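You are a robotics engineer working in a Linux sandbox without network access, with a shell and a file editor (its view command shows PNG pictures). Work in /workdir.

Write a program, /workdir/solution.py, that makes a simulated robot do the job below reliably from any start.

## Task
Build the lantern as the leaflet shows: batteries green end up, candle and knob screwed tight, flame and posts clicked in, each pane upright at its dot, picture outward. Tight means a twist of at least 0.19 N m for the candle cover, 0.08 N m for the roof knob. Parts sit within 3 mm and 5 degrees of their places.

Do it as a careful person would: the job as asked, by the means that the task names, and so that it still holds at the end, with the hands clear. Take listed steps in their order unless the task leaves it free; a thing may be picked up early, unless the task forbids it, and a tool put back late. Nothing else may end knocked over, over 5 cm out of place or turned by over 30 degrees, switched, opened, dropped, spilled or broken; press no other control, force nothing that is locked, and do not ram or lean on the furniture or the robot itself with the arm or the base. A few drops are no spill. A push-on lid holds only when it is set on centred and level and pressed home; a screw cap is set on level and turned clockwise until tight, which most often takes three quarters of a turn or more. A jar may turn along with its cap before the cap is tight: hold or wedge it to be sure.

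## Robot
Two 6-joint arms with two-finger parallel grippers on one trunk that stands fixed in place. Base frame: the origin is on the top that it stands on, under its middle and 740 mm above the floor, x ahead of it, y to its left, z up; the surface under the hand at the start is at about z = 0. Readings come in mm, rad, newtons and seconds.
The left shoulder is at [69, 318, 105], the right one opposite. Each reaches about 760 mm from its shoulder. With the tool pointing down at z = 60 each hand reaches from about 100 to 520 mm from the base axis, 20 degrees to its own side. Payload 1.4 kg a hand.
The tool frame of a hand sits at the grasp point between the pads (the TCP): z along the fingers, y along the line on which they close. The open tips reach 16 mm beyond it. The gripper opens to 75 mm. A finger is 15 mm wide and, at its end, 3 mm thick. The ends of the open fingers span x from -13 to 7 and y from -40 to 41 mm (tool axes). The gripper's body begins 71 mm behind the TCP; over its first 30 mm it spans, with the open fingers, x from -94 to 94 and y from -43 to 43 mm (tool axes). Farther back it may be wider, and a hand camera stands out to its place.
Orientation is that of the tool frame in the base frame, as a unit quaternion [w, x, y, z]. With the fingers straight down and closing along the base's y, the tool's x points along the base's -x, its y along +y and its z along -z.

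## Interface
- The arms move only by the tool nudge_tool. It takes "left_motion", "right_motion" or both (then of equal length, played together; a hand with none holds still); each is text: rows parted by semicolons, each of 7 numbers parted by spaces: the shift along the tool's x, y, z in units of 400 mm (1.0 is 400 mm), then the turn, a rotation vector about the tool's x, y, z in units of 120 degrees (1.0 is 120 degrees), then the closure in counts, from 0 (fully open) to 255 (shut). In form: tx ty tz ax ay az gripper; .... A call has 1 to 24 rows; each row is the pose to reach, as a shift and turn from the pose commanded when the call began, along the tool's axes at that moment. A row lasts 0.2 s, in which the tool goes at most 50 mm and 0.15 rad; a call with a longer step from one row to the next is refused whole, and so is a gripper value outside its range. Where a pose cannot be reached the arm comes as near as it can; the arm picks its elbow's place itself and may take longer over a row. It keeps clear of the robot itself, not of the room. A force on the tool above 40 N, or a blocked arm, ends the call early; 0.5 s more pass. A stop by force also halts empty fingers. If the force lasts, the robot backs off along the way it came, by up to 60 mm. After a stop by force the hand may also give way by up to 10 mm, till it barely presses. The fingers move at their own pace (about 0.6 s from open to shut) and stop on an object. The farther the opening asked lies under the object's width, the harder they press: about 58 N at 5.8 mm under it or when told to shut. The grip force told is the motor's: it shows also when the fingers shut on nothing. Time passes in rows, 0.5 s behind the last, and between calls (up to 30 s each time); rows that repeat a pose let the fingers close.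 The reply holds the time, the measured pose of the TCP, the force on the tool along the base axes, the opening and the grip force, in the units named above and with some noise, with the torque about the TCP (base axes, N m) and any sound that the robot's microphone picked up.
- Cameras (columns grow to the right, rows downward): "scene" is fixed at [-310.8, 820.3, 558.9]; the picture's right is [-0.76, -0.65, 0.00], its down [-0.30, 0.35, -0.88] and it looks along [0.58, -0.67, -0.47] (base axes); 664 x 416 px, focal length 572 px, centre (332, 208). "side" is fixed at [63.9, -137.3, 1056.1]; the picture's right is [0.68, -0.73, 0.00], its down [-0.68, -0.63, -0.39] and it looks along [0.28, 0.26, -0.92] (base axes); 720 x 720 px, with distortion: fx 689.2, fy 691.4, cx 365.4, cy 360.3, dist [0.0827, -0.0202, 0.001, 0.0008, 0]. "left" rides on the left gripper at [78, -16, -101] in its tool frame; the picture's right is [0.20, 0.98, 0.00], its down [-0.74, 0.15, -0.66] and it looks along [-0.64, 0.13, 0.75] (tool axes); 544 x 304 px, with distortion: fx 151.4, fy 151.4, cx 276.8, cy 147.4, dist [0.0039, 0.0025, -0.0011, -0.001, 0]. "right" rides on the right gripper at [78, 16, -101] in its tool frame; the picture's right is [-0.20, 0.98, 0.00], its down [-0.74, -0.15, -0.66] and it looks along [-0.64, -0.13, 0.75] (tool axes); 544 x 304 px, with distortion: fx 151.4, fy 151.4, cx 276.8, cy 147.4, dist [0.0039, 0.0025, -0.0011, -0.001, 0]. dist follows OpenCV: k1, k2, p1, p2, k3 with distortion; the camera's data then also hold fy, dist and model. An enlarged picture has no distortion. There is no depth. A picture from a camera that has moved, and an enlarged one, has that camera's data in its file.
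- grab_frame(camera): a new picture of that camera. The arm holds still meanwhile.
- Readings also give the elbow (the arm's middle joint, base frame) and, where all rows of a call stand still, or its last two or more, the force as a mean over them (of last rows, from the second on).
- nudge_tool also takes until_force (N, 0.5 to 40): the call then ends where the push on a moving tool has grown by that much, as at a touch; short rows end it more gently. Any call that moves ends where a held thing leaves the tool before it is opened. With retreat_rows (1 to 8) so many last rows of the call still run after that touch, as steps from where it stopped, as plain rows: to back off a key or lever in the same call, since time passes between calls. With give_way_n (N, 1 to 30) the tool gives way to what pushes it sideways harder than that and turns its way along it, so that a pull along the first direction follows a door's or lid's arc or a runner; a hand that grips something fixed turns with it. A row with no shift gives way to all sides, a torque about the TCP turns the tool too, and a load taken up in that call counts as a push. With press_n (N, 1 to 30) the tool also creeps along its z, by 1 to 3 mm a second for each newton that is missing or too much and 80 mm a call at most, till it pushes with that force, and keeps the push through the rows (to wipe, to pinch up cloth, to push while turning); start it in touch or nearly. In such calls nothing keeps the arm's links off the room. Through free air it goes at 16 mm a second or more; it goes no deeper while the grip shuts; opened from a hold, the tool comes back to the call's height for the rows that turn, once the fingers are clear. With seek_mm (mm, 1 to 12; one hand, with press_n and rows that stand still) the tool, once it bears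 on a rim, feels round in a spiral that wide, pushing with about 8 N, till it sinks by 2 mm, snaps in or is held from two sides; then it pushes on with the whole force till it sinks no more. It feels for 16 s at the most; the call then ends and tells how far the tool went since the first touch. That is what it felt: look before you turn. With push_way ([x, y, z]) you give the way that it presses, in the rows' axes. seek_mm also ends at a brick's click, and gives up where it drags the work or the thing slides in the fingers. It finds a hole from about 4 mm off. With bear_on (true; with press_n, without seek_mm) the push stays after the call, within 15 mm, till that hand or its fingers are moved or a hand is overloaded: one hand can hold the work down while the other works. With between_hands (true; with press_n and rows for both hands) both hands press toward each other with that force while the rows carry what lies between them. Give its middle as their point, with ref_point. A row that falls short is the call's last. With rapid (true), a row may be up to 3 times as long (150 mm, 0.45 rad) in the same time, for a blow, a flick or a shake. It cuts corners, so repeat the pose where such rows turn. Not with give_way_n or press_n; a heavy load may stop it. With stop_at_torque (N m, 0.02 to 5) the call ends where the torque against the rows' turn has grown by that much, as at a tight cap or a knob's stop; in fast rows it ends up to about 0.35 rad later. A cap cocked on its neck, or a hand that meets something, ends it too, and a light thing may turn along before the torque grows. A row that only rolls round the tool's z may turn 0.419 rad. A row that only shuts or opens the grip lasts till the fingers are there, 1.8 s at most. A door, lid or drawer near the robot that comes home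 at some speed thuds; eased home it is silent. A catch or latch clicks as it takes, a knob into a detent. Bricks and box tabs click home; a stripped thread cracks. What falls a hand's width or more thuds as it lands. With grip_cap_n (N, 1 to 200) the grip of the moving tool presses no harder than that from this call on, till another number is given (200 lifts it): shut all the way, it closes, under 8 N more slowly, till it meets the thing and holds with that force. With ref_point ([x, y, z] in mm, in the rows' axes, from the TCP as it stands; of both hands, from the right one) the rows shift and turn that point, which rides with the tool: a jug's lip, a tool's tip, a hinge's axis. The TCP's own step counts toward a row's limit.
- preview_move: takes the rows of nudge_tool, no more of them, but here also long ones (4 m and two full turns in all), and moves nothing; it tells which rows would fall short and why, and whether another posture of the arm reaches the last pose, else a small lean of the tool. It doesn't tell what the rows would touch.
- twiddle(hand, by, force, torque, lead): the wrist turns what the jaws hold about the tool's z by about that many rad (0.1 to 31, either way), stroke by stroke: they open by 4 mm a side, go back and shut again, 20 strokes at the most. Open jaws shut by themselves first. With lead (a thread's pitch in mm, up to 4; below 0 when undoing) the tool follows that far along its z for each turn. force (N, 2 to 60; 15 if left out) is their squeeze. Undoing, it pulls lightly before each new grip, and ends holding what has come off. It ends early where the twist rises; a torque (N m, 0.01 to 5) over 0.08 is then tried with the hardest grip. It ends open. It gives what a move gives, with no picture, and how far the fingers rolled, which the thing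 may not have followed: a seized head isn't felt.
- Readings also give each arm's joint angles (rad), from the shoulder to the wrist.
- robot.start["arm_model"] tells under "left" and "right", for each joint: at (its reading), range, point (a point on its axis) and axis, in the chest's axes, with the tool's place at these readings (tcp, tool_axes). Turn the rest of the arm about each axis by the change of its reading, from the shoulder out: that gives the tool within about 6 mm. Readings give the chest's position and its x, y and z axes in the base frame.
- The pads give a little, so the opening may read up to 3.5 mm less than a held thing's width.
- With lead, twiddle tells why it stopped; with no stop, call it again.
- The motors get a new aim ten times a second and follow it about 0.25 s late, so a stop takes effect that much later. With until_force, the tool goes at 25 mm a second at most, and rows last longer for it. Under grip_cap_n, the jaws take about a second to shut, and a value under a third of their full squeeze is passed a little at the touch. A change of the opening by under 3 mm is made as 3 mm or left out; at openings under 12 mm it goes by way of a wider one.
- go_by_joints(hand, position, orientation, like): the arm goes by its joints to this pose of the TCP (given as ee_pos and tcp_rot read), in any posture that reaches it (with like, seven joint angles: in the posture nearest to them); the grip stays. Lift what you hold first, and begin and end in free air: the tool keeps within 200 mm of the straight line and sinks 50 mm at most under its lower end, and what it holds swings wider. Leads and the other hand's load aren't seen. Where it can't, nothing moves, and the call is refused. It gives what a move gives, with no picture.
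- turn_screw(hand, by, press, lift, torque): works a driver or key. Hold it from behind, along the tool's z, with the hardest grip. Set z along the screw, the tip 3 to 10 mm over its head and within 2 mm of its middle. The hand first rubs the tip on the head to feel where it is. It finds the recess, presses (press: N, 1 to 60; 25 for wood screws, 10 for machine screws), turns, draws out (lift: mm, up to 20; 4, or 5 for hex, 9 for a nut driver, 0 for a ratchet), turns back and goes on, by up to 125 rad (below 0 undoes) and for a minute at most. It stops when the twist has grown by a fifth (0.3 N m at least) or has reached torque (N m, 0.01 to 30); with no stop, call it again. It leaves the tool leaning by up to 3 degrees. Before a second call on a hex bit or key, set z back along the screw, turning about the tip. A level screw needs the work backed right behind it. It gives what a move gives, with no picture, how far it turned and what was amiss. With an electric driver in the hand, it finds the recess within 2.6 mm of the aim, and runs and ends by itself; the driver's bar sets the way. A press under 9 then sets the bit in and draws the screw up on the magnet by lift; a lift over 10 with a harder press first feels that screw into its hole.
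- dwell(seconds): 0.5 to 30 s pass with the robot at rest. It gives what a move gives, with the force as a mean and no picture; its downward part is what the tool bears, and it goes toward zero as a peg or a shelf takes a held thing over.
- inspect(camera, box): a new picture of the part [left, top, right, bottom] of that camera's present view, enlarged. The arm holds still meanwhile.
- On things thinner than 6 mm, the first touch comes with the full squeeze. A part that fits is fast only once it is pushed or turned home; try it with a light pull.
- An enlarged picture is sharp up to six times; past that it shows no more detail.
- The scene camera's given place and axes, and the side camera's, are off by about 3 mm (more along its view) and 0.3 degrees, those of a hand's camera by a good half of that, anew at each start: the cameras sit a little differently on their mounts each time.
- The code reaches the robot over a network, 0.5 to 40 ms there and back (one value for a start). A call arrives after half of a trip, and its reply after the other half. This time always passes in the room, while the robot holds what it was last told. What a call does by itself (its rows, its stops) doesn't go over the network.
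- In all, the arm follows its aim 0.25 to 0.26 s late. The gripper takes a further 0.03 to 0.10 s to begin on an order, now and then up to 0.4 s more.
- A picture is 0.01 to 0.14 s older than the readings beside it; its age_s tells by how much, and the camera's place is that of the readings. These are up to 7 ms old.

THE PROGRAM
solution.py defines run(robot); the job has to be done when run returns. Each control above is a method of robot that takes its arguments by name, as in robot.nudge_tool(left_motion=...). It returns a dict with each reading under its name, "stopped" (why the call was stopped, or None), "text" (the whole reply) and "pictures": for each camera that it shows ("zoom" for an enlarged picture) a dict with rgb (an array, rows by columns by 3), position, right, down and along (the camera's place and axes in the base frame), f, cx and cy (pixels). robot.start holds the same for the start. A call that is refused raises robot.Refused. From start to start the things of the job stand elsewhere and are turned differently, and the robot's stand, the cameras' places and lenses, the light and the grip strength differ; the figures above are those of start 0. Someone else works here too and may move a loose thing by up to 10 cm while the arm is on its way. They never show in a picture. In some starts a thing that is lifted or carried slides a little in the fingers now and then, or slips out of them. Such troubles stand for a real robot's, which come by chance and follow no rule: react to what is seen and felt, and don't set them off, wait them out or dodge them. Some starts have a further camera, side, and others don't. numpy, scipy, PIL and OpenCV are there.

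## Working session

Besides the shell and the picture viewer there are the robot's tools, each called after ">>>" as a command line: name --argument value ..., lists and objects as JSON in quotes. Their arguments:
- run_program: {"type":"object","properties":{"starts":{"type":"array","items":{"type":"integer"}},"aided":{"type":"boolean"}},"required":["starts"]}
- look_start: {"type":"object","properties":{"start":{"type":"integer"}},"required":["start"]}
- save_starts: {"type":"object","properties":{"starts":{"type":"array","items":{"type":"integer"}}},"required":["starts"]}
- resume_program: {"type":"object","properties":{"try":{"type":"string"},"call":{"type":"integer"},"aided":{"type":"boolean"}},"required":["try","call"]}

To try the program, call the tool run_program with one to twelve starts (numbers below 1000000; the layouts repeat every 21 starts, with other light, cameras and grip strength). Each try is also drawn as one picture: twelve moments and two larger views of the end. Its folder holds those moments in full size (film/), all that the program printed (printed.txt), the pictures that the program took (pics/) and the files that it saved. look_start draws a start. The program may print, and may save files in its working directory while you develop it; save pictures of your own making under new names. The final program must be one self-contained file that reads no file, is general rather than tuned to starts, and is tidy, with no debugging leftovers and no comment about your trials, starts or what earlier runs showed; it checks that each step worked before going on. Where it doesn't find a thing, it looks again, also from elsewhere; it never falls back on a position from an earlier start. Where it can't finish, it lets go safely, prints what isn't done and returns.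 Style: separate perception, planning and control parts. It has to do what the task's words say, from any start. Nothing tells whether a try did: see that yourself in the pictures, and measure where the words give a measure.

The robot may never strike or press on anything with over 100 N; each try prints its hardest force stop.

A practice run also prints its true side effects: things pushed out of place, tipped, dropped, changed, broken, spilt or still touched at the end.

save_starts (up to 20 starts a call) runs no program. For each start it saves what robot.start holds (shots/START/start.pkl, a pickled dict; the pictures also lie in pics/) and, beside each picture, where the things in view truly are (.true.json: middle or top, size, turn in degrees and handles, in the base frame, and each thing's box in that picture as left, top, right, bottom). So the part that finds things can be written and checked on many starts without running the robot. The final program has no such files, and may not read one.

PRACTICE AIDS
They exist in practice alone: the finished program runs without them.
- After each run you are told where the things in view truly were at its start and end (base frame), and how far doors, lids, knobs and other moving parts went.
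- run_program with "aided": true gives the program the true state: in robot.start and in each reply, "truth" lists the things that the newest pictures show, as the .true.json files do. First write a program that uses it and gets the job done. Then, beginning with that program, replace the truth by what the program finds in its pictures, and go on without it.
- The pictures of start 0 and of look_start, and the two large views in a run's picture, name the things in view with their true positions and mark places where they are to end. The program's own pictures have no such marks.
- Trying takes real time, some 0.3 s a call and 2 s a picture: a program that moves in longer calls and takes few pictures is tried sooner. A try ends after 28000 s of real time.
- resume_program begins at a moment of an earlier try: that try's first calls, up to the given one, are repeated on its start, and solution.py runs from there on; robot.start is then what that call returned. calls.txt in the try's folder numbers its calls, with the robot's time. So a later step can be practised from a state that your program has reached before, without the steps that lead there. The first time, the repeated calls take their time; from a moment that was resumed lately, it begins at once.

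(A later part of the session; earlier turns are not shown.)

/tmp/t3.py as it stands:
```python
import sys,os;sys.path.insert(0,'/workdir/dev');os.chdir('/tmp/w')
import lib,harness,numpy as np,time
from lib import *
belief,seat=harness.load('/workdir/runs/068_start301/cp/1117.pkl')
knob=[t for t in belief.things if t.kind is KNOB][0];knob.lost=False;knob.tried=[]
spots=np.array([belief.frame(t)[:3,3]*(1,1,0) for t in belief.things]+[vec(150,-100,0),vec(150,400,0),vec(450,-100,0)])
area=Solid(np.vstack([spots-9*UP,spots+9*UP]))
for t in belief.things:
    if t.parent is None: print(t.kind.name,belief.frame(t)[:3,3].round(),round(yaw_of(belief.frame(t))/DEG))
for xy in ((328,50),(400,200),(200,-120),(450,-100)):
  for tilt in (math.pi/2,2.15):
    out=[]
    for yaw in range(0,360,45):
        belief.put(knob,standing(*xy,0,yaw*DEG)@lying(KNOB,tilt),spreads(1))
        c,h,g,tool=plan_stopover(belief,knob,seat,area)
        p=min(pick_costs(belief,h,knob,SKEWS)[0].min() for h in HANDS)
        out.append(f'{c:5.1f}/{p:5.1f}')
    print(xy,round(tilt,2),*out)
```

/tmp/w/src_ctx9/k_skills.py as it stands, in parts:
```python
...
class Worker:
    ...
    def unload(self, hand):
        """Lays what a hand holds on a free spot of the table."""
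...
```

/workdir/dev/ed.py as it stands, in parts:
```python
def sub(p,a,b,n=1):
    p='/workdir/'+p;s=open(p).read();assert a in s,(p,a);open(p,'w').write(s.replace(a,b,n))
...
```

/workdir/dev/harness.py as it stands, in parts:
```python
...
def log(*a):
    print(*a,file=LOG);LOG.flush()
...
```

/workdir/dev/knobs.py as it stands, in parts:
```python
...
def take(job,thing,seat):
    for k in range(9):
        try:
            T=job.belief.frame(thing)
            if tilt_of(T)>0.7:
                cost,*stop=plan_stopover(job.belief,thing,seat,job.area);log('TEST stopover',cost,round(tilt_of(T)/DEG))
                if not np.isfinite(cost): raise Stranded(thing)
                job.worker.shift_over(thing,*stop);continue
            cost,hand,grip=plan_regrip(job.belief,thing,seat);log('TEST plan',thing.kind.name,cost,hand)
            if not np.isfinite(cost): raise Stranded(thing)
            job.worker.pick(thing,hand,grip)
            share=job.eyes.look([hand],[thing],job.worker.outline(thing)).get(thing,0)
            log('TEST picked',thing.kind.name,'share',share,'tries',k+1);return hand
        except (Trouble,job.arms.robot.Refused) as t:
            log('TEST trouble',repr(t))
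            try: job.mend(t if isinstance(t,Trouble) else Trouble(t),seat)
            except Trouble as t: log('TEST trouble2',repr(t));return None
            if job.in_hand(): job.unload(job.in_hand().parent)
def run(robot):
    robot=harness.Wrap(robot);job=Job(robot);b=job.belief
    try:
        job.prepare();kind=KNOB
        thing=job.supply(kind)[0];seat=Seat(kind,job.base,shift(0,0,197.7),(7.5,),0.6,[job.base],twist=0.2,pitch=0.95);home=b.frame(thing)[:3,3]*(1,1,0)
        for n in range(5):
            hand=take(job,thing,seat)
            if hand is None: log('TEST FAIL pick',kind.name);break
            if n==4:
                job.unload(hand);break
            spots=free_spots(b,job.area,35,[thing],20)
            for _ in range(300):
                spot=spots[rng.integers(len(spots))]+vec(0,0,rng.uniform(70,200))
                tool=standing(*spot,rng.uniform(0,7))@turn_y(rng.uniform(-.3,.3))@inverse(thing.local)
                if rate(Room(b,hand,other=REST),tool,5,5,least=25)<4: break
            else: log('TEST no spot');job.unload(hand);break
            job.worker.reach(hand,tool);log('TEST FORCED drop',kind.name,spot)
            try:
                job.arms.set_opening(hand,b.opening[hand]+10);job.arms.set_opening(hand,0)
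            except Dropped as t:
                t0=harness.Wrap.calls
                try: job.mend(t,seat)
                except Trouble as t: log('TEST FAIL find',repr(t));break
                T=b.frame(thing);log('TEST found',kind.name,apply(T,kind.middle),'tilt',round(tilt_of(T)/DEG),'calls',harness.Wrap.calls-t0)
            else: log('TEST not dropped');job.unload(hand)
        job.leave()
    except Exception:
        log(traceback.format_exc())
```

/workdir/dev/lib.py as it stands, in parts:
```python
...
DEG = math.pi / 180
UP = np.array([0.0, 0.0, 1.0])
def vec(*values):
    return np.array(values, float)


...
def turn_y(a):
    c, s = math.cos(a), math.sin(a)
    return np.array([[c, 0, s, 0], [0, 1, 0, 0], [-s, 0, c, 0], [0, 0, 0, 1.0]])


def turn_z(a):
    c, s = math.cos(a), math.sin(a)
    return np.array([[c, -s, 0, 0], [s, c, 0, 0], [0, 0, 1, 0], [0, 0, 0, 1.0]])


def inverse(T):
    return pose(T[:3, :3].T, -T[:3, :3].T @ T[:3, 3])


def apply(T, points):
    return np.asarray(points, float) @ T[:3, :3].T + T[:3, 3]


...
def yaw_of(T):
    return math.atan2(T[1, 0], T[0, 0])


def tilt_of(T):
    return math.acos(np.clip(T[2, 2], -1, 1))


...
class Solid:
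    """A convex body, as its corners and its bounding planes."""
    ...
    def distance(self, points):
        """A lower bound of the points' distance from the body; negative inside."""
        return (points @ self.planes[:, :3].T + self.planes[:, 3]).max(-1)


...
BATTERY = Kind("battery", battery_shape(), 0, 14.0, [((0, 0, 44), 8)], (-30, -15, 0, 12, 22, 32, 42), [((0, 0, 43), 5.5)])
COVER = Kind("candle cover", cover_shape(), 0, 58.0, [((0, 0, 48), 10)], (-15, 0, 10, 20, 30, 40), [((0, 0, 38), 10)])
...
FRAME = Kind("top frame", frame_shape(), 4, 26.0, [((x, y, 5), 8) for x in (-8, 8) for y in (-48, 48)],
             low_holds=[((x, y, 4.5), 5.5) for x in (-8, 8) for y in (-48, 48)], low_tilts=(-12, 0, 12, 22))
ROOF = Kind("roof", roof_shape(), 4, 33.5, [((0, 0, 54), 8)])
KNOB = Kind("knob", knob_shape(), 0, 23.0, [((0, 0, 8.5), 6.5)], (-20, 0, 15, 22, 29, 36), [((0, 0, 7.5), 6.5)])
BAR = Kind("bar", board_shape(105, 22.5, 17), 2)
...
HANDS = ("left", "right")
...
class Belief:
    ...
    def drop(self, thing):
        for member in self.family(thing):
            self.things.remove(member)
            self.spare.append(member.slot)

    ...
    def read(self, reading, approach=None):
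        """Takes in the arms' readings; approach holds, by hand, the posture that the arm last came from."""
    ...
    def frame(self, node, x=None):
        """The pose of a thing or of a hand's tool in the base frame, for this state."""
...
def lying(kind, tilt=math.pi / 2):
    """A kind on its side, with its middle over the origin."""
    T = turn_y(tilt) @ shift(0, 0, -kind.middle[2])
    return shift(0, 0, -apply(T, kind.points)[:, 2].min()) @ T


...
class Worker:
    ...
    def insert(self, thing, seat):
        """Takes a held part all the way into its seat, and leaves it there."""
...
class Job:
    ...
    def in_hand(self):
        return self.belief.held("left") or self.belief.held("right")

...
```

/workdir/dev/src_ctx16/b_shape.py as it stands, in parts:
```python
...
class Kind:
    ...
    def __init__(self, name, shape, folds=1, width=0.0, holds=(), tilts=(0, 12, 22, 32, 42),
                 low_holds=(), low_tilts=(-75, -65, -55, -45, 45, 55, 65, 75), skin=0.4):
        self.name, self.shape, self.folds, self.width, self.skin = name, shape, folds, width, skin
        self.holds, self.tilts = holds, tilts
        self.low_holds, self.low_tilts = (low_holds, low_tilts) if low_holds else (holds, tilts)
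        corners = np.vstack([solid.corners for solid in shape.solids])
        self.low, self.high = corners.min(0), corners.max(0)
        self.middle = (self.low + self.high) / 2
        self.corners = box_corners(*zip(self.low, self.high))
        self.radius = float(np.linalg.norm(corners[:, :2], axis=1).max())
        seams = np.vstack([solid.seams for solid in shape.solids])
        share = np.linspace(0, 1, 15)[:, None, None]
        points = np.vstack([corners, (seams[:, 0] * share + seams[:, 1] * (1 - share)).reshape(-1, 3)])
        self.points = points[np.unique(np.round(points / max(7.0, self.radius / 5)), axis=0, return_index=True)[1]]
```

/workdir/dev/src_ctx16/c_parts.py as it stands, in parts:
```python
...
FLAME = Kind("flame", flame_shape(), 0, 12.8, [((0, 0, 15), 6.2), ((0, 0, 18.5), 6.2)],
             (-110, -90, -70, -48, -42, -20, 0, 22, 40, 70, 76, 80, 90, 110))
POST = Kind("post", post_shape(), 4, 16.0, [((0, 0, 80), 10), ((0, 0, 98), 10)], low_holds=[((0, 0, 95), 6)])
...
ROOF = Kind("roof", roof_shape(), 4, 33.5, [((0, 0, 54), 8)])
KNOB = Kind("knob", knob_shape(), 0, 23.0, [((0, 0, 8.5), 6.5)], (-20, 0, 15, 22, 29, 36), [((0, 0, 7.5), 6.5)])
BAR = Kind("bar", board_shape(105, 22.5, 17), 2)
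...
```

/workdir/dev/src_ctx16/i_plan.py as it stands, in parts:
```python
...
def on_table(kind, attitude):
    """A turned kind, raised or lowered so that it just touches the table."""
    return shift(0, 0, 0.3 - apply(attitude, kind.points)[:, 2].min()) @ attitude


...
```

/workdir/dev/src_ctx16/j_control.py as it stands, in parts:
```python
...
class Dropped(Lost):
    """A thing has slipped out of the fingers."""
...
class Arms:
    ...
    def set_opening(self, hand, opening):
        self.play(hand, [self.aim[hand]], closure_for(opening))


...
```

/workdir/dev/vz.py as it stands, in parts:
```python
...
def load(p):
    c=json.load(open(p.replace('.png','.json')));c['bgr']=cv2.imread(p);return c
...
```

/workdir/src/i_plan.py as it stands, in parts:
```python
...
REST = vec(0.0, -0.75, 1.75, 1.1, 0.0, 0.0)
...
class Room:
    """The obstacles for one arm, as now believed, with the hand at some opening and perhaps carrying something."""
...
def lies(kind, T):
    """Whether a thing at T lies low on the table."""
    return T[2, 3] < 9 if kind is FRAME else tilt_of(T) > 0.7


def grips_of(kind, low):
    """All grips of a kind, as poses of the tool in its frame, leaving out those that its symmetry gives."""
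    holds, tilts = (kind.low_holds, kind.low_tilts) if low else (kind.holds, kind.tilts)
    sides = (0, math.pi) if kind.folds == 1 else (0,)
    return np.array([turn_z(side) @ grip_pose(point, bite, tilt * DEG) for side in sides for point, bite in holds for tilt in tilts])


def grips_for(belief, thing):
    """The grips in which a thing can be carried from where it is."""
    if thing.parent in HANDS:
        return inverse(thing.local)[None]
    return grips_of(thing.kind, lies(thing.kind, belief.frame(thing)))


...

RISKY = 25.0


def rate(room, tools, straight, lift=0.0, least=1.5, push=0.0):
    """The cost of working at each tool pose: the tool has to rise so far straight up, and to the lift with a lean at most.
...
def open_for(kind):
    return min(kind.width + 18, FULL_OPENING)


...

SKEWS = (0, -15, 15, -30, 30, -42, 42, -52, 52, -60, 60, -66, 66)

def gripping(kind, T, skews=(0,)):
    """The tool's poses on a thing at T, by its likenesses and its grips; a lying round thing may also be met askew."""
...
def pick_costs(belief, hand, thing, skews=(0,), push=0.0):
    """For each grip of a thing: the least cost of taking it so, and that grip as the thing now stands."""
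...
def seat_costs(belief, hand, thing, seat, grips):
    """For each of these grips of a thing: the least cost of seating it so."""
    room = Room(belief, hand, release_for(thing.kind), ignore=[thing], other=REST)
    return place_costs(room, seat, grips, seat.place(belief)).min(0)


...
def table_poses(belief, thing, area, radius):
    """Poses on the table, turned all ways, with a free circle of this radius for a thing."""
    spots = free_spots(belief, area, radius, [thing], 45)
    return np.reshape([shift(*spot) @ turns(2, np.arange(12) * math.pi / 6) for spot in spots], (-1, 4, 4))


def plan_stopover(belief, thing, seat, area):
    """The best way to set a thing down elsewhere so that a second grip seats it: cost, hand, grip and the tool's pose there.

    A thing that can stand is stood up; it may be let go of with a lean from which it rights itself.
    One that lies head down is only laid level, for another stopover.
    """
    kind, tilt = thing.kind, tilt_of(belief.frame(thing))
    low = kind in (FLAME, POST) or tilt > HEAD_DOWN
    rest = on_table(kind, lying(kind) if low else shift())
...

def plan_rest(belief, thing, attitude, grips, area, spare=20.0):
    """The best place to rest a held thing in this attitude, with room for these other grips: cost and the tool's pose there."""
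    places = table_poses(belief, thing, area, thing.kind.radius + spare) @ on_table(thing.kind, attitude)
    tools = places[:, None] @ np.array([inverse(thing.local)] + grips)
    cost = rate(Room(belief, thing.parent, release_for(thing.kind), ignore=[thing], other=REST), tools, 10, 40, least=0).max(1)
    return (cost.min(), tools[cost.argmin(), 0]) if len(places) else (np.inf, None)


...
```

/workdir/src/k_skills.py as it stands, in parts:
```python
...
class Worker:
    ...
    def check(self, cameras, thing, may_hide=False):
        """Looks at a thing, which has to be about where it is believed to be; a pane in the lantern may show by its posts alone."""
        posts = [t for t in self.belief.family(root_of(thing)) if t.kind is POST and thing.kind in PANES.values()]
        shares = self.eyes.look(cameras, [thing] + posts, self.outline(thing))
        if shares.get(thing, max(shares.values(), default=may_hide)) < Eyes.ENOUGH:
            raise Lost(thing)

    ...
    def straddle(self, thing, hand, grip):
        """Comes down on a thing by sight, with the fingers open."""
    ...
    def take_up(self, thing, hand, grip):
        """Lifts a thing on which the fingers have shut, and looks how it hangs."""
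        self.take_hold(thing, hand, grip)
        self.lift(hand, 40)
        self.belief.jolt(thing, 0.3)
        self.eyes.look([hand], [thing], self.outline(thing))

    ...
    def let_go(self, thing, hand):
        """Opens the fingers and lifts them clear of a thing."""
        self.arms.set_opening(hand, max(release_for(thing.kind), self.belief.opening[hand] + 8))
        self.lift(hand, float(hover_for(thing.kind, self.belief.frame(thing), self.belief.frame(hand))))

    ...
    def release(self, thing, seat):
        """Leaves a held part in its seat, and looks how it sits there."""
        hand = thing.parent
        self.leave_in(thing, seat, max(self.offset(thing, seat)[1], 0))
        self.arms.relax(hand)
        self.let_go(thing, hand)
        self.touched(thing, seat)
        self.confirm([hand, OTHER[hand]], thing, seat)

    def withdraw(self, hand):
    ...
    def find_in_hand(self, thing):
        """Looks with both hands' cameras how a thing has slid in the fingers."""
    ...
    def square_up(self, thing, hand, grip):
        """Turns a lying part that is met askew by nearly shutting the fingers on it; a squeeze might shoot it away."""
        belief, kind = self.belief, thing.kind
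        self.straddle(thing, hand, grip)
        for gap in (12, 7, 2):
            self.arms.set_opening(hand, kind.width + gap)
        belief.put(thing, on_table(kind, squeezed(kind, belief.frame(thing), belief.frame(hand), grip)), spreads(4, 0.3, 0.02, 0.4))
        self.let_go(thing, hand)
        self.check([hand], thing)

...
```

View /workdir/runs/069_start300/film.png

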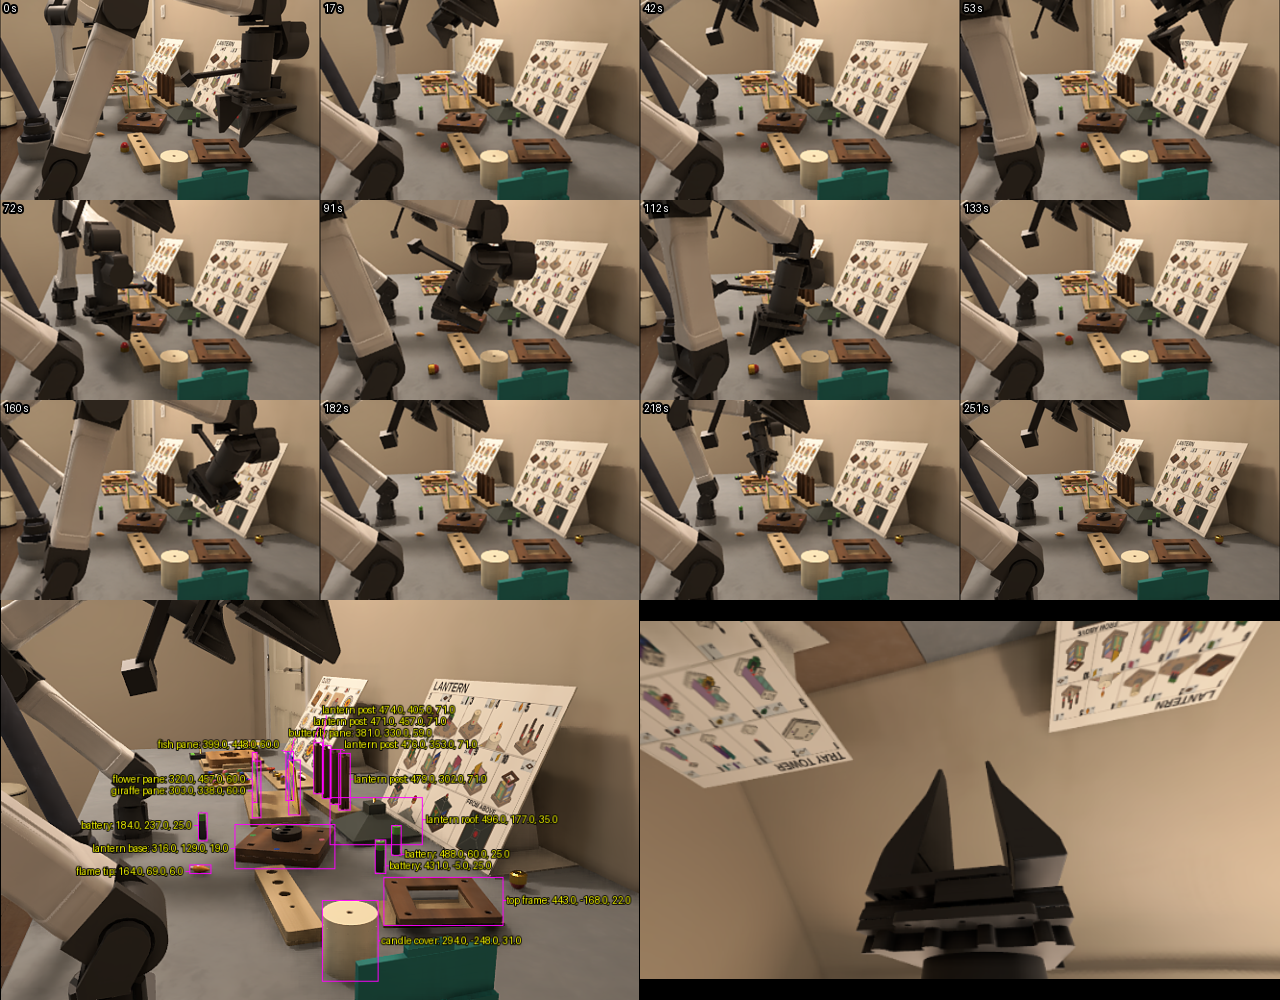

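```bash
cd /workdir && python - <<'E'
import sys;sys.path.insert(0,'dev')
from ed import sub
p='src/i_plan.py'
s=open(p).read()
a=s.index('def plan_stopover(');b=s.index('def plan_rest(')
s=s[:a]+'''def plan_setting_down(belief, thing, area, attitudes, seating):
    """The best way to set a thing down for another grip: cost, hand, grip and the tool's pose there.

    It is let go of in one of the attitudes, and settles like the first. seating(hand, grips) gives the cost of going on from there.
    """
    kind, rest = thing.kind, attitudes[0]
    places = table_poses(belief, thing, area, max(apply(rest, kind.points)[:, 0].max(), kind.radius, 25) + 10)
    rooms = {hand: Room(belief, hand, open_for(kind), ignore=[thing], other=REST) for hand in HANDS}
    if not len(places):
        return np.inf, None, None, None

    def costs(hand, tools, before):
        cost, useful = np.full(tools.shape[:-2], np.inf), np.isfinite(before)
        cost[..., useful] = rate(rooms[hand], tools[..., useful, :, :], 16, 40) + before[useful]
        return cost

    seconds, again = grips_of(kind, lies(kind, rest)), gripping(kind, rest)
    again, leans = places[:, None, None] @ again[::1 + len(again) // 8], np.array([tilt_of(T) - tilt_of(rest) for T in attitudes])
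    onward = np.min([costs(hand, again, seating(hand, seconds)) for hand in HANDS], (0, 2, 3))
    tools, plans = (places[:, None] @ np.array(attitudes))[:, :, None] @ grips_for(belief, thing), []
    for hand in HANDS:
        taking, grips = pick_costs(belief, hand, thing, SKEWS)
        cost = costs(hand, tools, taking) + onward[:, None, None] + 2 * leans[:, None]
        best = np.unravel_index(cost.argmin(), cost.shape)
        plans.append((cost[best], hand, grips[best[2]], tools[best]))
    return min(plans, key=lambda plan: plan[0])


def plan_stopover(belief, thing, seat, area):
    """The best way to set a thing down elsewhere on its way to a seat: cost, hand, grip and the tool's pose there.

    A thing that can stand is stood up; it may be let go of with a lean from which it rights itself.
    If it lies awkwardly for that, it is first laid down in a handier way.
    """
    kind, toppled = thing.kind, tilt_of(belief.frame(thing)) > 0.7
    seating = functools.partial(seat_costs, belief, thing=thing, seat=seat)
    laid = [on_table(kind, lying(kind) @ turn_z(roll)) for roll in (0, math.pi)]
    if kind in (FLAME, POST):
        return plan_setting_down(belief, thing, area, laid, seating)
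    leans = vec(0, -0.3, 0.3, -0.6, 0.6)[:1 + 4 * toppled] * math.atan2(kind.radius, kind.middle[2])
    plan = plan_setting_down(belief, thing, area, [on_table(kind, turn_y(lean)) for lean in leans], seating)
    if toppled and not kind.folds and plan[0] > DETOUR:
        cost, *move = plan_setting_down(belief, thing, area, laid, lambda _, grips: np.where(grips[:, 2, 2] < -0.6, DETOUR, np.inf))
        return min(plan, (cost, *move), key=lambda plan: plan[0])
    return plan


'''+s[b:]
s=s.replace('''    seating = functools.partial(seat_costs, belief, thing=thing, seat=seat)
    laid = [on_table(kind, lying(kind) @ turn_z(roll)) for roll in (0, math.pi)]
''','''    laid = [on_table(kind, lying(kind) @ turn_z(roll)) for roll in (0, math.pi)]

    def seating(hand, grips):
        return seat_costs(belief, hand, thing, seat, grips)

''')
s=s.replace('RISKY = 25.0\n','RISKY, DETOUR = 25.0, 11.0\n')
open(p,'w').write(s)
sub('src/b_shape.py','low_tilts=(-75, -65, -55, -45, 45, 55, 65, 75)','low_tilts=(-90, -75, -65, -55, -45, 45, 55, 65, 75, 90)')
sub('src/c_parts.py','''(-20, 0, 15, 22, 29, 36), [((0, 0, 7.5), 6.5)])''','''(-20, 0, 15, 22, 29, 36), [((0, 0, 7.5), 6.5)],
            [side * tilt for side in (-1, 1) for tilt in (45, 55, 65, 75, 90, 108, 125)])''')
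E
dev/build.sh; time python /tmp/t3.py | tail -8; for s in 301 303 306 308; do ls runs/069_start$s/cp; done
```

```text
(328, 50) 1.57   7.7/  0.5  11.3/  5.3  17.0/  8.4  10.2/  0.4   7.1/  0.5  13.1/  1.4  16.1/ 10.2   8.8/  2.9
(328, 50) 2.15  13.5/  0.1  17.6/  4.6  21.8/  7.6  14.0/  0.3  13.2/  0.1  15.7/  1.8  21.9/  8.8  15.7/  2.7
(400, 200) 1.57  10.9/  4.9   6.9/  0.5   7.0/  0.5  13.2/  5.4  15.3/  8.0   7.2/  0.5   6.9/  0.5  13.2/  6.1
(400, 200) 2.15  17.2/  4.1  13.4/  0.2  13.3/  0.2  18.9/  6.1  20.6/  7.9  13.3/  0.1  13.4/  0.2  19.2/  6.2
(200, -120) 1.57   6.8/  0.5   7.3/  0.4   6.8/  0.5   6.9/  0.6   7.1/  0.5   7.1/  0.7   8.1/  0.5   7.4/  0.6
(200, -120) 2.15  13.3/  0.1  13.3/  0.1  13.1/  0.1  13.1/  0.2  13.2/  0.1  13.1/  0.2  13.6/  0.1  13.7/  0.2
(450, -100) 1.57  15.6/  2.6  14.0/  1.0   7.1/  0.9   6.9/  0.9   8.7/  2.4   7.0/  1.4   7.1/  0.9  11.3/  1.2
(450, -100) 2.15  15.6/  2.2  15.6/  2.1  13.8/  0.5  13.1/  0.4  14.5/  1.3  13.6/  0.8  13.6/  0.3  15.3/  1.3
135.pkl
309.pkl
358.pkl
387.pkl
406.pkl
425.pkl
446.pkl
574.pkl
604.pkl
633.pkl
652.pkl
135.pkl
196.pkl
261.pkl
135.pkl
309.pkl
458.pkl
real	2m47.390s
user	3m23.060s
sys	0m3.823s
ls: cannot access 'runs/069_start301/cp': No such file or directory
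```

```bash
cat > /tmp/t4.py <<'E'
import sys,os;sys.path.insert(0,'/workdir/dev');os.chdir('/tmp/w')
import lib,harness,numpy as np,time
from lib import *
for f in ('303/cp/604','306/cp/196','308/cp/458','302/cp/358'):
    try: belief,seat=harness.load(f'/workdir/runs/069_start{f}.pkl')
    except Exception as e: print(f,e);continue
    knob=[t for t in belief.things if t.kind is KNOB][0];knob.tried=[]
    spots=np.array([belief.frame(t)[:3,3]*(1,1,0) for t in belief.things if t.kind is not BAR])
    area=Solid(np.vstack([spots-9*UP,spots+9*UP]))
    for t in list(belief.things):
        if t.kind in (BATTERY,COVER,FLAME,FRAME,ROOF): belief.drop(t)
    T=belief.frame(knob);m=apply(T,KNOB.middle);print(f,m.round(),T[:3,2].round(2))
    for t in belief.things:
        if t is not knob:
            d=min(s.distance(apply(inverse(belief.frame(t)),m[None]))[0] for s in t.kind.shape.solids)
            if d<60: print('  ',t.kind.name,round(d),round(yaw_of(belief.frame(t))/DEG))
    t0=time.time();c,h,g,tool=plan_stopover(belief,knob,seat,area);print('  ',c,h,None if g is None else g[2,:3].round(2),round(time.time()-t0,1))
E
python /tmp/t4.py; cd /workdir; python - <<'E'
import cv2,numpy as np,glob
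A=[cv2.resize(cv2.imread(sorted(glob.glob(f'runs/069_start{s}/film/*'))[11]),(800,500)) for s in (302,303,306,308)]
cv2.imwrite('view/m.png',np.vstack([np.hstack(A[:2]),np.hstack(A[2:])]))
E
```

```text
303/cp/604 [ 283. -194.   11.] [-0.32 -0.77 -0.55]
   base 13 7
   22.99492122018428 right [ 0.55 -0.72  0.42] 1.2
306/cp/196 [288. -48.  11.] [ 0.78 -0.62 -0.05]
   bar 10 90
   inf left [ 0.71 -0.   -0.71] 1.4
308/cp/458 [436. -47.  11.] [-0.97  0.25 -0.01]
   stand 30 105
   6.3227849218420245 left [ 0.71 -0.   -0.71] 2.5
302/cp/358 [Errno 2] No such file or directory: '/workdir/runs/069_start302/cp/358.pkl'
```

View /workdir/view/m.png

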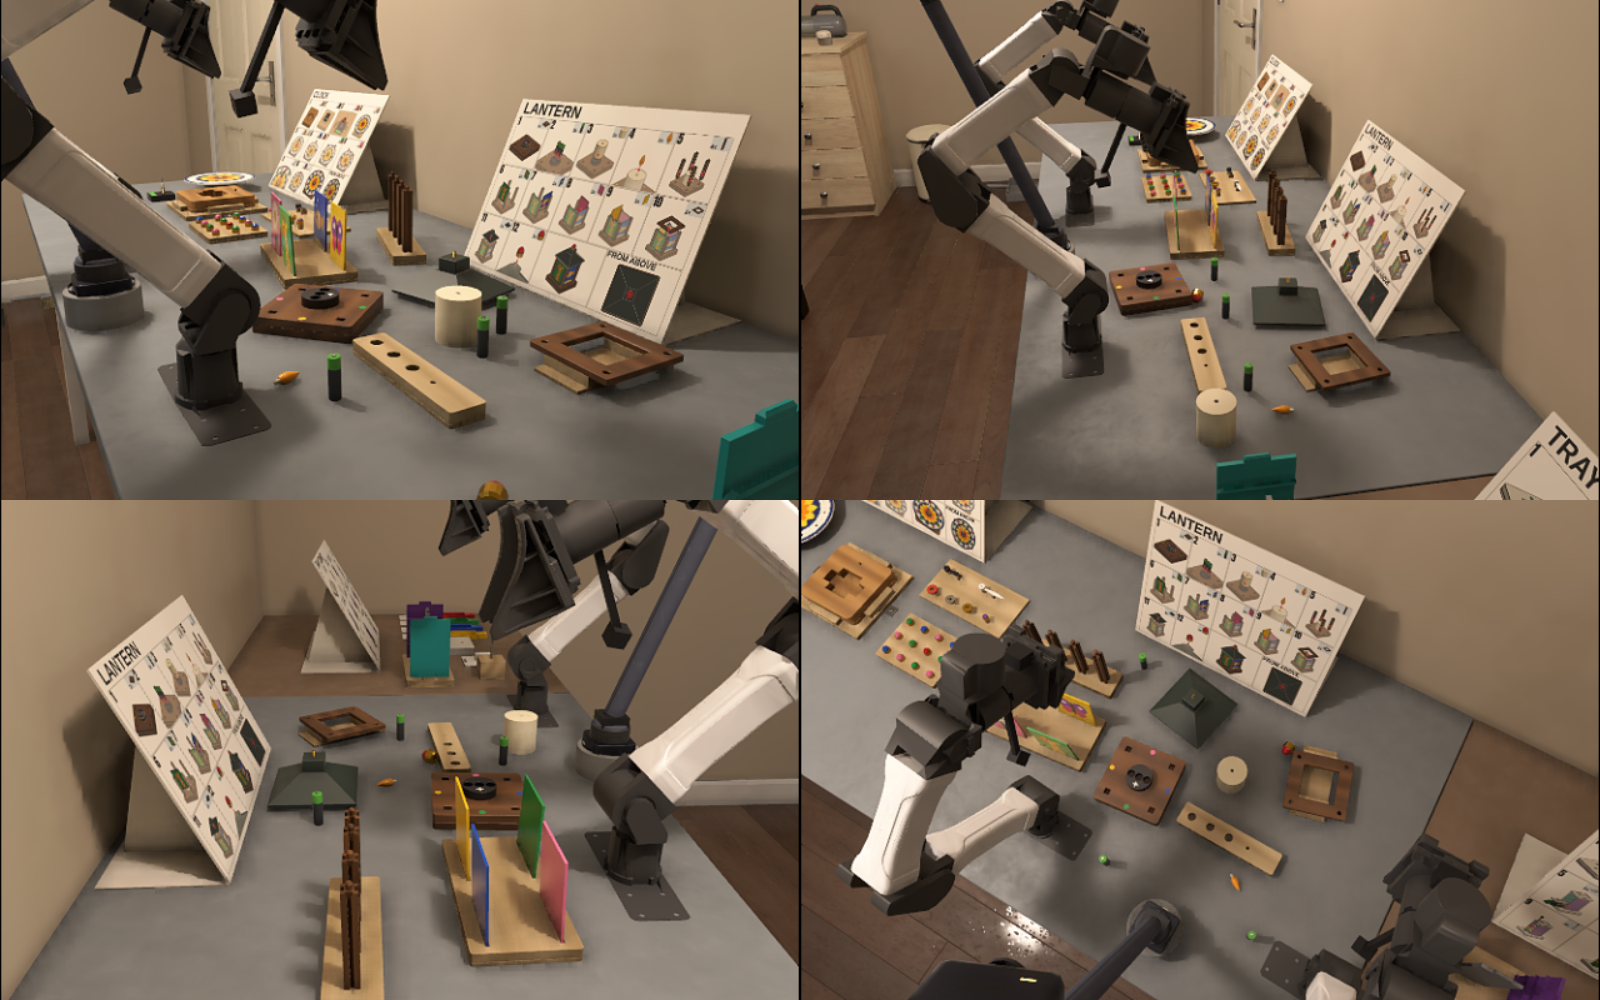

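```bash
cd /workdir && sed -n 1,110p src/j_control.py
```

```text
# ============================================================================
# Control: moving the arms
# ============================================================================

class Trouble(Exception):
    """A step did not go as it should."""

    mended = False


class Lost(Trouble):
    """A thing is not where it was believed to be."""

    WORDS = "is not where it was expected"

    def __init__(self, thing):
        super().__init__(f"the {thing.kind.name} {self.WORDS}")
        self.thing = thing


class Dropped(Lost):
    """A thing has slipped out of the fingers."""

    WORDS = "has slipped out of the fingers"


class Stranded(Lost):
    """No move helps a thing on from where it is believed to be."""

    WORDS = "cannot be brought to its seat from where it is"


def quaternion_of(T):
    x, y, z, w = Rotation.from_matrix(T[:3, :3]).as_quat()
    return [w, x, y, z]


class Arms:
    """Sends motions, given in true poses and postures, and keeps the belief's readings up to date."""

    def __init__(self, robot, belief):
        self.robot, self.belief = robot, belief
        self.reply, self.clicks = robot.start, 0
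        self.aim = {hand: belief.q[hand].copy() for hand in HANDS}
        self.sag = {hand: np.zeros(6) for hand in HANDS}
        self.closure = {hand: 0 for hand in HANDS}
        self.adrift = {hand: True for hand in HANDS}

    def _take(self, reply, approach=None):
        self.reply = reply
        self.belief.read(reply, approach)
        self.clicks += any(sound in reply["text"].partition("heard")[2] for sound in ("snap", "click"))
        return reply

    def play(self, hand, aims, closure=None):
        """Plays rows of read postures, with more between them where they lie far apart. Tells why it stopped early, or None."""
        closure, steps = self.closure[hand] if closure is None else closure, [self.aim[hand]]
        for aim in np.clip(aims, JOINT_LOW + 0.004, JOINT_HIGH - 0.004):
            count = math.ceil(max(gap_between(*link_frames(arm_foot(hand), np.array([steps[-1], aim]))[-1]) / vec(47, 0.143)))
            steps += list(np.linspace(steps[-1], aim, count + 2 if count > 1 else 2)[1:])
        for at in range(1, len(steps), 24):
            chunk = np.array(steps[at:at + 24])
            back = inverse(tool_pose(arm_foot(hand), self.aim[hand]))
            rows = ["%.6f %.6f %.6f %.6f %.6f %.6f %d" % (*twist_of(back @ T) / np.repeat([400, 120 * DEG], 3), closure)
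                    for T in link_frames(arm_foot(hand), chunk)[-1]]
            reply = self.robot.nudge_tool(**{hand + "_motion": "; ".join(rows)})
            trail = np.vstack([self.belief.q[hand], chunk])
            apart = np.abs(trail - chunk[-1]) > 0.012
            last = len(trail) - 1 - np.argmax(apart[::-1], axis=0)
            came = np.where(apart.any(0), trail[last, np.arange(6)], self.belief.q[hand])
            self._take(reply, None if reply["stopped"] else {hand: came})
            self.closure[hand], self.aim[hand] = closure, chunk[-1]
            stopped = reply["stopped"] or ("out of reach" if "out of reach" in reply["text"] else None)
            if stopped:
                self.aim[hand], self.adrift[hand] = self.belief.q[hand].copy(), True
            if "the robot's body" in reply["text"]:
                self.belief.wariness = min(self.belief.wariness + 2.5, 10)
            self.feel_loads()
            if stopped:
                return stopped
        return None

    def feel_loads(self):
        """Makes sure that the fingers still stand on what they are believed to hold."""
        for hand in HANDS:
            held = self.belief.held(hand)
            if held and self.closure[hand] == 255 and self.belief.opening[hand] < max(held.kind.width - 7, 0.25):
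                raise Dropped(held)

    def anchor(self, hand):
        """Makes the commanded pose known again, in free air, after the robot has changed it by itself."""
        if self.adrift[hand]:
            q = np.clip(self.belief.q[hand], JOINT_LOW + 0.02, JOINT_HIGH - 0.02)
            T = tool_pose(arm_foot(hand), q)
            try:
                self._take(self.robot.go_by_joints(hand=hand, position=T[:3, 3].tolist(), orientation=quaternion_of(T)))
            except self.robot.Refused:
                pass
            self.aim[hand], self.adrift[hand] = q, False

    def paced(self, hand, path, pace=1.0):
        """Rows along straight joins of read postures, easing in and out and slowing at corners."""
        rows = []
        for a, b in zip(path, path[1:]):
            tools = link_frames(arm_foot(hand), np.linspace(a, b, 9))[-1]
            need = max(max(d / 44, turn / 0.135) for d, turn in (gap_between(A, B) for A, B in zip(tools, tools[1:]))) * 8
            need = max(need, np.abs(b - a).max() / 0.17) / pace
            speeds = np.ones(1) if need < 0.5 else np.concatenate([[0.55], np.ones(max(math.ceil(need - 0.95), 0)), [0.4]])
```

```bash
cd /workdir && sed -n 110,196p src/j_control.py
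```

```text
            speeds = np.ones(1) if need < 0.5 else np.concatenate([[0.55], np.ones(max(math.ceil(need - 0.95), 0)), [0.4]])
            rows += [a + share * (b - a) for share in np.cumsum(speeds) / speeds.sum()]
        return rows

    def follow(self, hand, path, closure=None, pace=1.0):
        """Goes from where the arm is through these true postures."""
        aims = [self.aim[hand]] + [self.belief.reading_for(hand, q) + self.sag[hand] for q in path]
        stopped = self.play(hand, self.paced(hand, aims, pace), closure)
        if stopped:
            raise Trouble(f"the {hand} arm was stopped on its way: {stopped}")

    def go(self, hand, goal, opening=None, margin=26.0, known=None):
        """Goes round all obstacles to a true posture; by a known, narrow route if no roomy one is found."""
        belief = self.belief
        if opening is None and travel(belief.posture(hand), goal) < 1:
            return
        room = Room(belief, hand, max(belief.opening[hand], opening or 0))
        for share in (1.0, 0.6, 0.3):
            path = known if share < 0.5 and known is not None else route(room, belief.posture(hand), goal, margin * share)
            if path is not None:
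                self.anchor(hand)
                return self.follow(hand, path[1:], None if opening is None else closure_for(opening), 0.5 + share / 2)
        raise Trouble(f"no free way for the {hand} arm")

    def postures_for(self, hand, tools):
        Q = eased_postures(self.belief.foot(hand), tools, self.belief.joint_error(hand))
        if np.isnan(Q).any():
            raise Trouble(f"out of the {hand} arm's reach")
        return Q

    def aims_for(self, hand, tools):
        return np.array([self.belief.reading_for(hand, q) for q in self.postures_for(hand, tools)]) + self.sag[hand]

    def line(self, hand, *goals, step=14.0, kept=0.0):
        """Moves the tool straight through true poses, by so many mm a row; each joint's command keeps up to so much of its lead."""
        self.anchor(hand)
        tools = [self.belief.frame(hand)]
        for goal in goals:
            distance, angle = gap_between(tools[-1], goal)
            count = max(1, math.ceil(max(distance / step, angle / 0.1)))
            tools += [blend(tools[-1], goal, (k + 1) / count) for k in range(count)]
        lead = self.aim[hand] - self.belief.q[hand] - self.sag[hand]
        kept = np.clip(lead, -kept, kept)
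        return self.play(hand, self.aims_for(hand, tools[1:]) + np.linspace(lead, kept, len(tools))[1:])

    def creep(self, hand, *goals, step=1.5):
        """A short, exact move from free air: the joints are taken to lag after it as they do before it."""
        return self.line(hand, *goals, step=step, kept=0.012)

    def hover(self, hand, *goals, step=14.0):
        """Moves straight through free air."""
        stopped = self.line(hand, *goals, step=step)
        if stopped == "out of reach" and gap_between(self.belief.frame(hand), goals[-1])[0] < 8:
            return
        if stopped:
            raise Trouble(f"the {hand} hand was stopped: {stopped}")
        self.learn_sag(hand)

    def learn_sag(self, hand):
        """Takes in how far the arm, at rest in free air, stays behind its command beyond what friction explains."""
        lag = self.aim[hand] - self.belief.q[hand] - self.sag[hand]
        self.sag[hand] = np.clip(self.sag[hand] + lag - 0.8 * np.clip(lag, -0.007, 0.007), -0.04, 0.04)

    def press(self, hand, point, newtons):
        """Pushes down at a point, from where the arm is."""
        self.anchor(hand)
        lead = bends(self.belief.foot(hand), self.belief.posture(hand)[None], point, newtons)[0]
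        aim = self.belief.q[hand] + self.sag[hand] + lead
        return self.play(hand, self.paced(hand, [self.aim[hand], aim], 0.25) + [aim])

    def swing(self, hand, tools, point, newtons=0.0):
        """Follows tool poses while pushing down at a point."""
        self.anchor(hand)
        foot = self.belief.foot(hand)
        return self.play(hand, self.aims_for(hand, tools) + bends(foot, self.postures_for(hand, tools), point, newtons))

    def relax(self, hand):
        """Takes the command back to where the arm is."""
        self.anchor(hand)
        self.play(hand, self.paced(hand, [self.aim[hand], self.belief.q[hand] + self.sag[hand]], 0.6))

    def set_opening(self, hand, opening):
        self.play(hand, [self.aim[hand]], closure_for(opening))


def closure_for(opening):
    return int(round(255 * (1 - np.clip(opening / FULL_OPENING, 0, 1))))
```

```bash
cd /workdir && grep -n "_width\|grip_force" src/*.py dev/harness.py | cut -c1-200; python - <<'E'
import sys;sys.path.insert(0,'dev')
from ed import sub
p='src/j_control.py'
sub(p,'''    def feel_loads(self):
        """Makes sure that the fingers still stand on what they are believed to hold."""
        for hand in HANDS:
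            held = self.belief.held(hand)
            if held and self.closure[hand] == 255 and self.belief.opening[hand] < max(held.kind.width - 7, 0.25):
                raise Dropped(held)
''','''    def squeeze(self, hand):
        return self.reply[hand + "_grip_force"]

    def feel_loads(self):
        """Makes sure that the fingers still stand on what they are believed to hold."""
        for hand in HANDS:
            held, light = self.belief.held(hand), self.closure[hand] < 255
            if held and (self.squeeze(hand) < 3 if light else self.belief.opening[hand] < max(held.kind.width - 7, 0.25)):
                raise Dropped(held)
''')
p='src/k_skills.py'
sub(p,'''        """Turns a lying part that is met askew by nearly shutting the fingers on it; a squeeze might shoot it away."""
        belief, kind = self.belief, thing.kind
        self.straddle(thing, hand, grip)
        for gap in (12, 7, 2):
            self.arms.set_opening(hand, kind.width + gap)
''','''        """Turns a lying part that is met askew by nearly shutting the fingers on it; a hard squeeze might shoot it away.

        The knob is too stubby to turn for sure, so it is lifted in a light grip, to be laid down in the open.
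        """
        belief, kind = self.belief, thing.kind
        self.straddle(thing, hand, grip)
        for gap in (12, 7, 2, -1.5)[:3 + (kind is KNOB)]:
            self.arms.set_opening(hand, kind.width + gap)
            if kind is KNOB and self.arms.squeeze(hand) > 8:
                return self.take_up(thing, hand, grip)
''')
sub(p,'''        self.let_go(thing, hand)
        self.check([hand], thing)

    def shift_over''','''        self.let_go(thing, hand)
        return self.check([hand], thing)

    def shift_over''')
sub('src/i_plan.py','-60, 60, -66, 66)','-60, 60, -66, 66, -78, 78, 90)')
s=open('dev/knobs.py').read()
s=s.replace("job.worker.shift_over(thing,*stop);continue","""log('TEST grip',stop[1][2,:3]);job.worker.shift_over(thing,*stop)
                if job.in_hand(): job.worker.find_in_hand(thing);log('TEST unload');job.unload(thing.parent)
                continue""")
s=s.replace("rng.uniform(70,200)","rng.uniform(45,110)")
s=s.replace("            log('TEST trouble',repr(t))\n","            log('TEST trouble',repr(t))\n            if isinstance(t,Stranded) and k>3: return None\n")
open('dev/knobs.py','w').write(s)
E
dev/build.sh; python /tmp/t4.py; cp dev/knobs.py solution.py
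```

```text
src/f_belief.py:98:            self.opening[hand] = float(reading[hand + "_width"])
dev/harness.py:23:                log(f"  c{Wrap.calls} t{Wrap.sim:.1f} {name} {h} rows{rows}",{a:b for a,b in k.items() if a not in('left_motion','right_motion','hand','position','orientation')} or '
303/cp/604 [ 283. -194.   11.] [-0.32 -0.77 -0.55]
   base 13 7
   22.99492122018428 right [ 0.55 -0.72  0.42] 1.6
306/cp/196 [288. -48.  11.] [ 0.78 -0.62 -0.05]
   bar 10 90
   inf left [ 0.71 -0.   -0.71] 1.6
308/cp/458 [436. -47.  11.] [-0.97  0.25 -0.01]
   stand 30 105
   6.3227849218420245 left [ 0.71 -0.   -0.71] 2.9
302/cp/358 [Errno 2] No such file or directory: '/workdir/runs/069_start302/cp/358.pkl'
```

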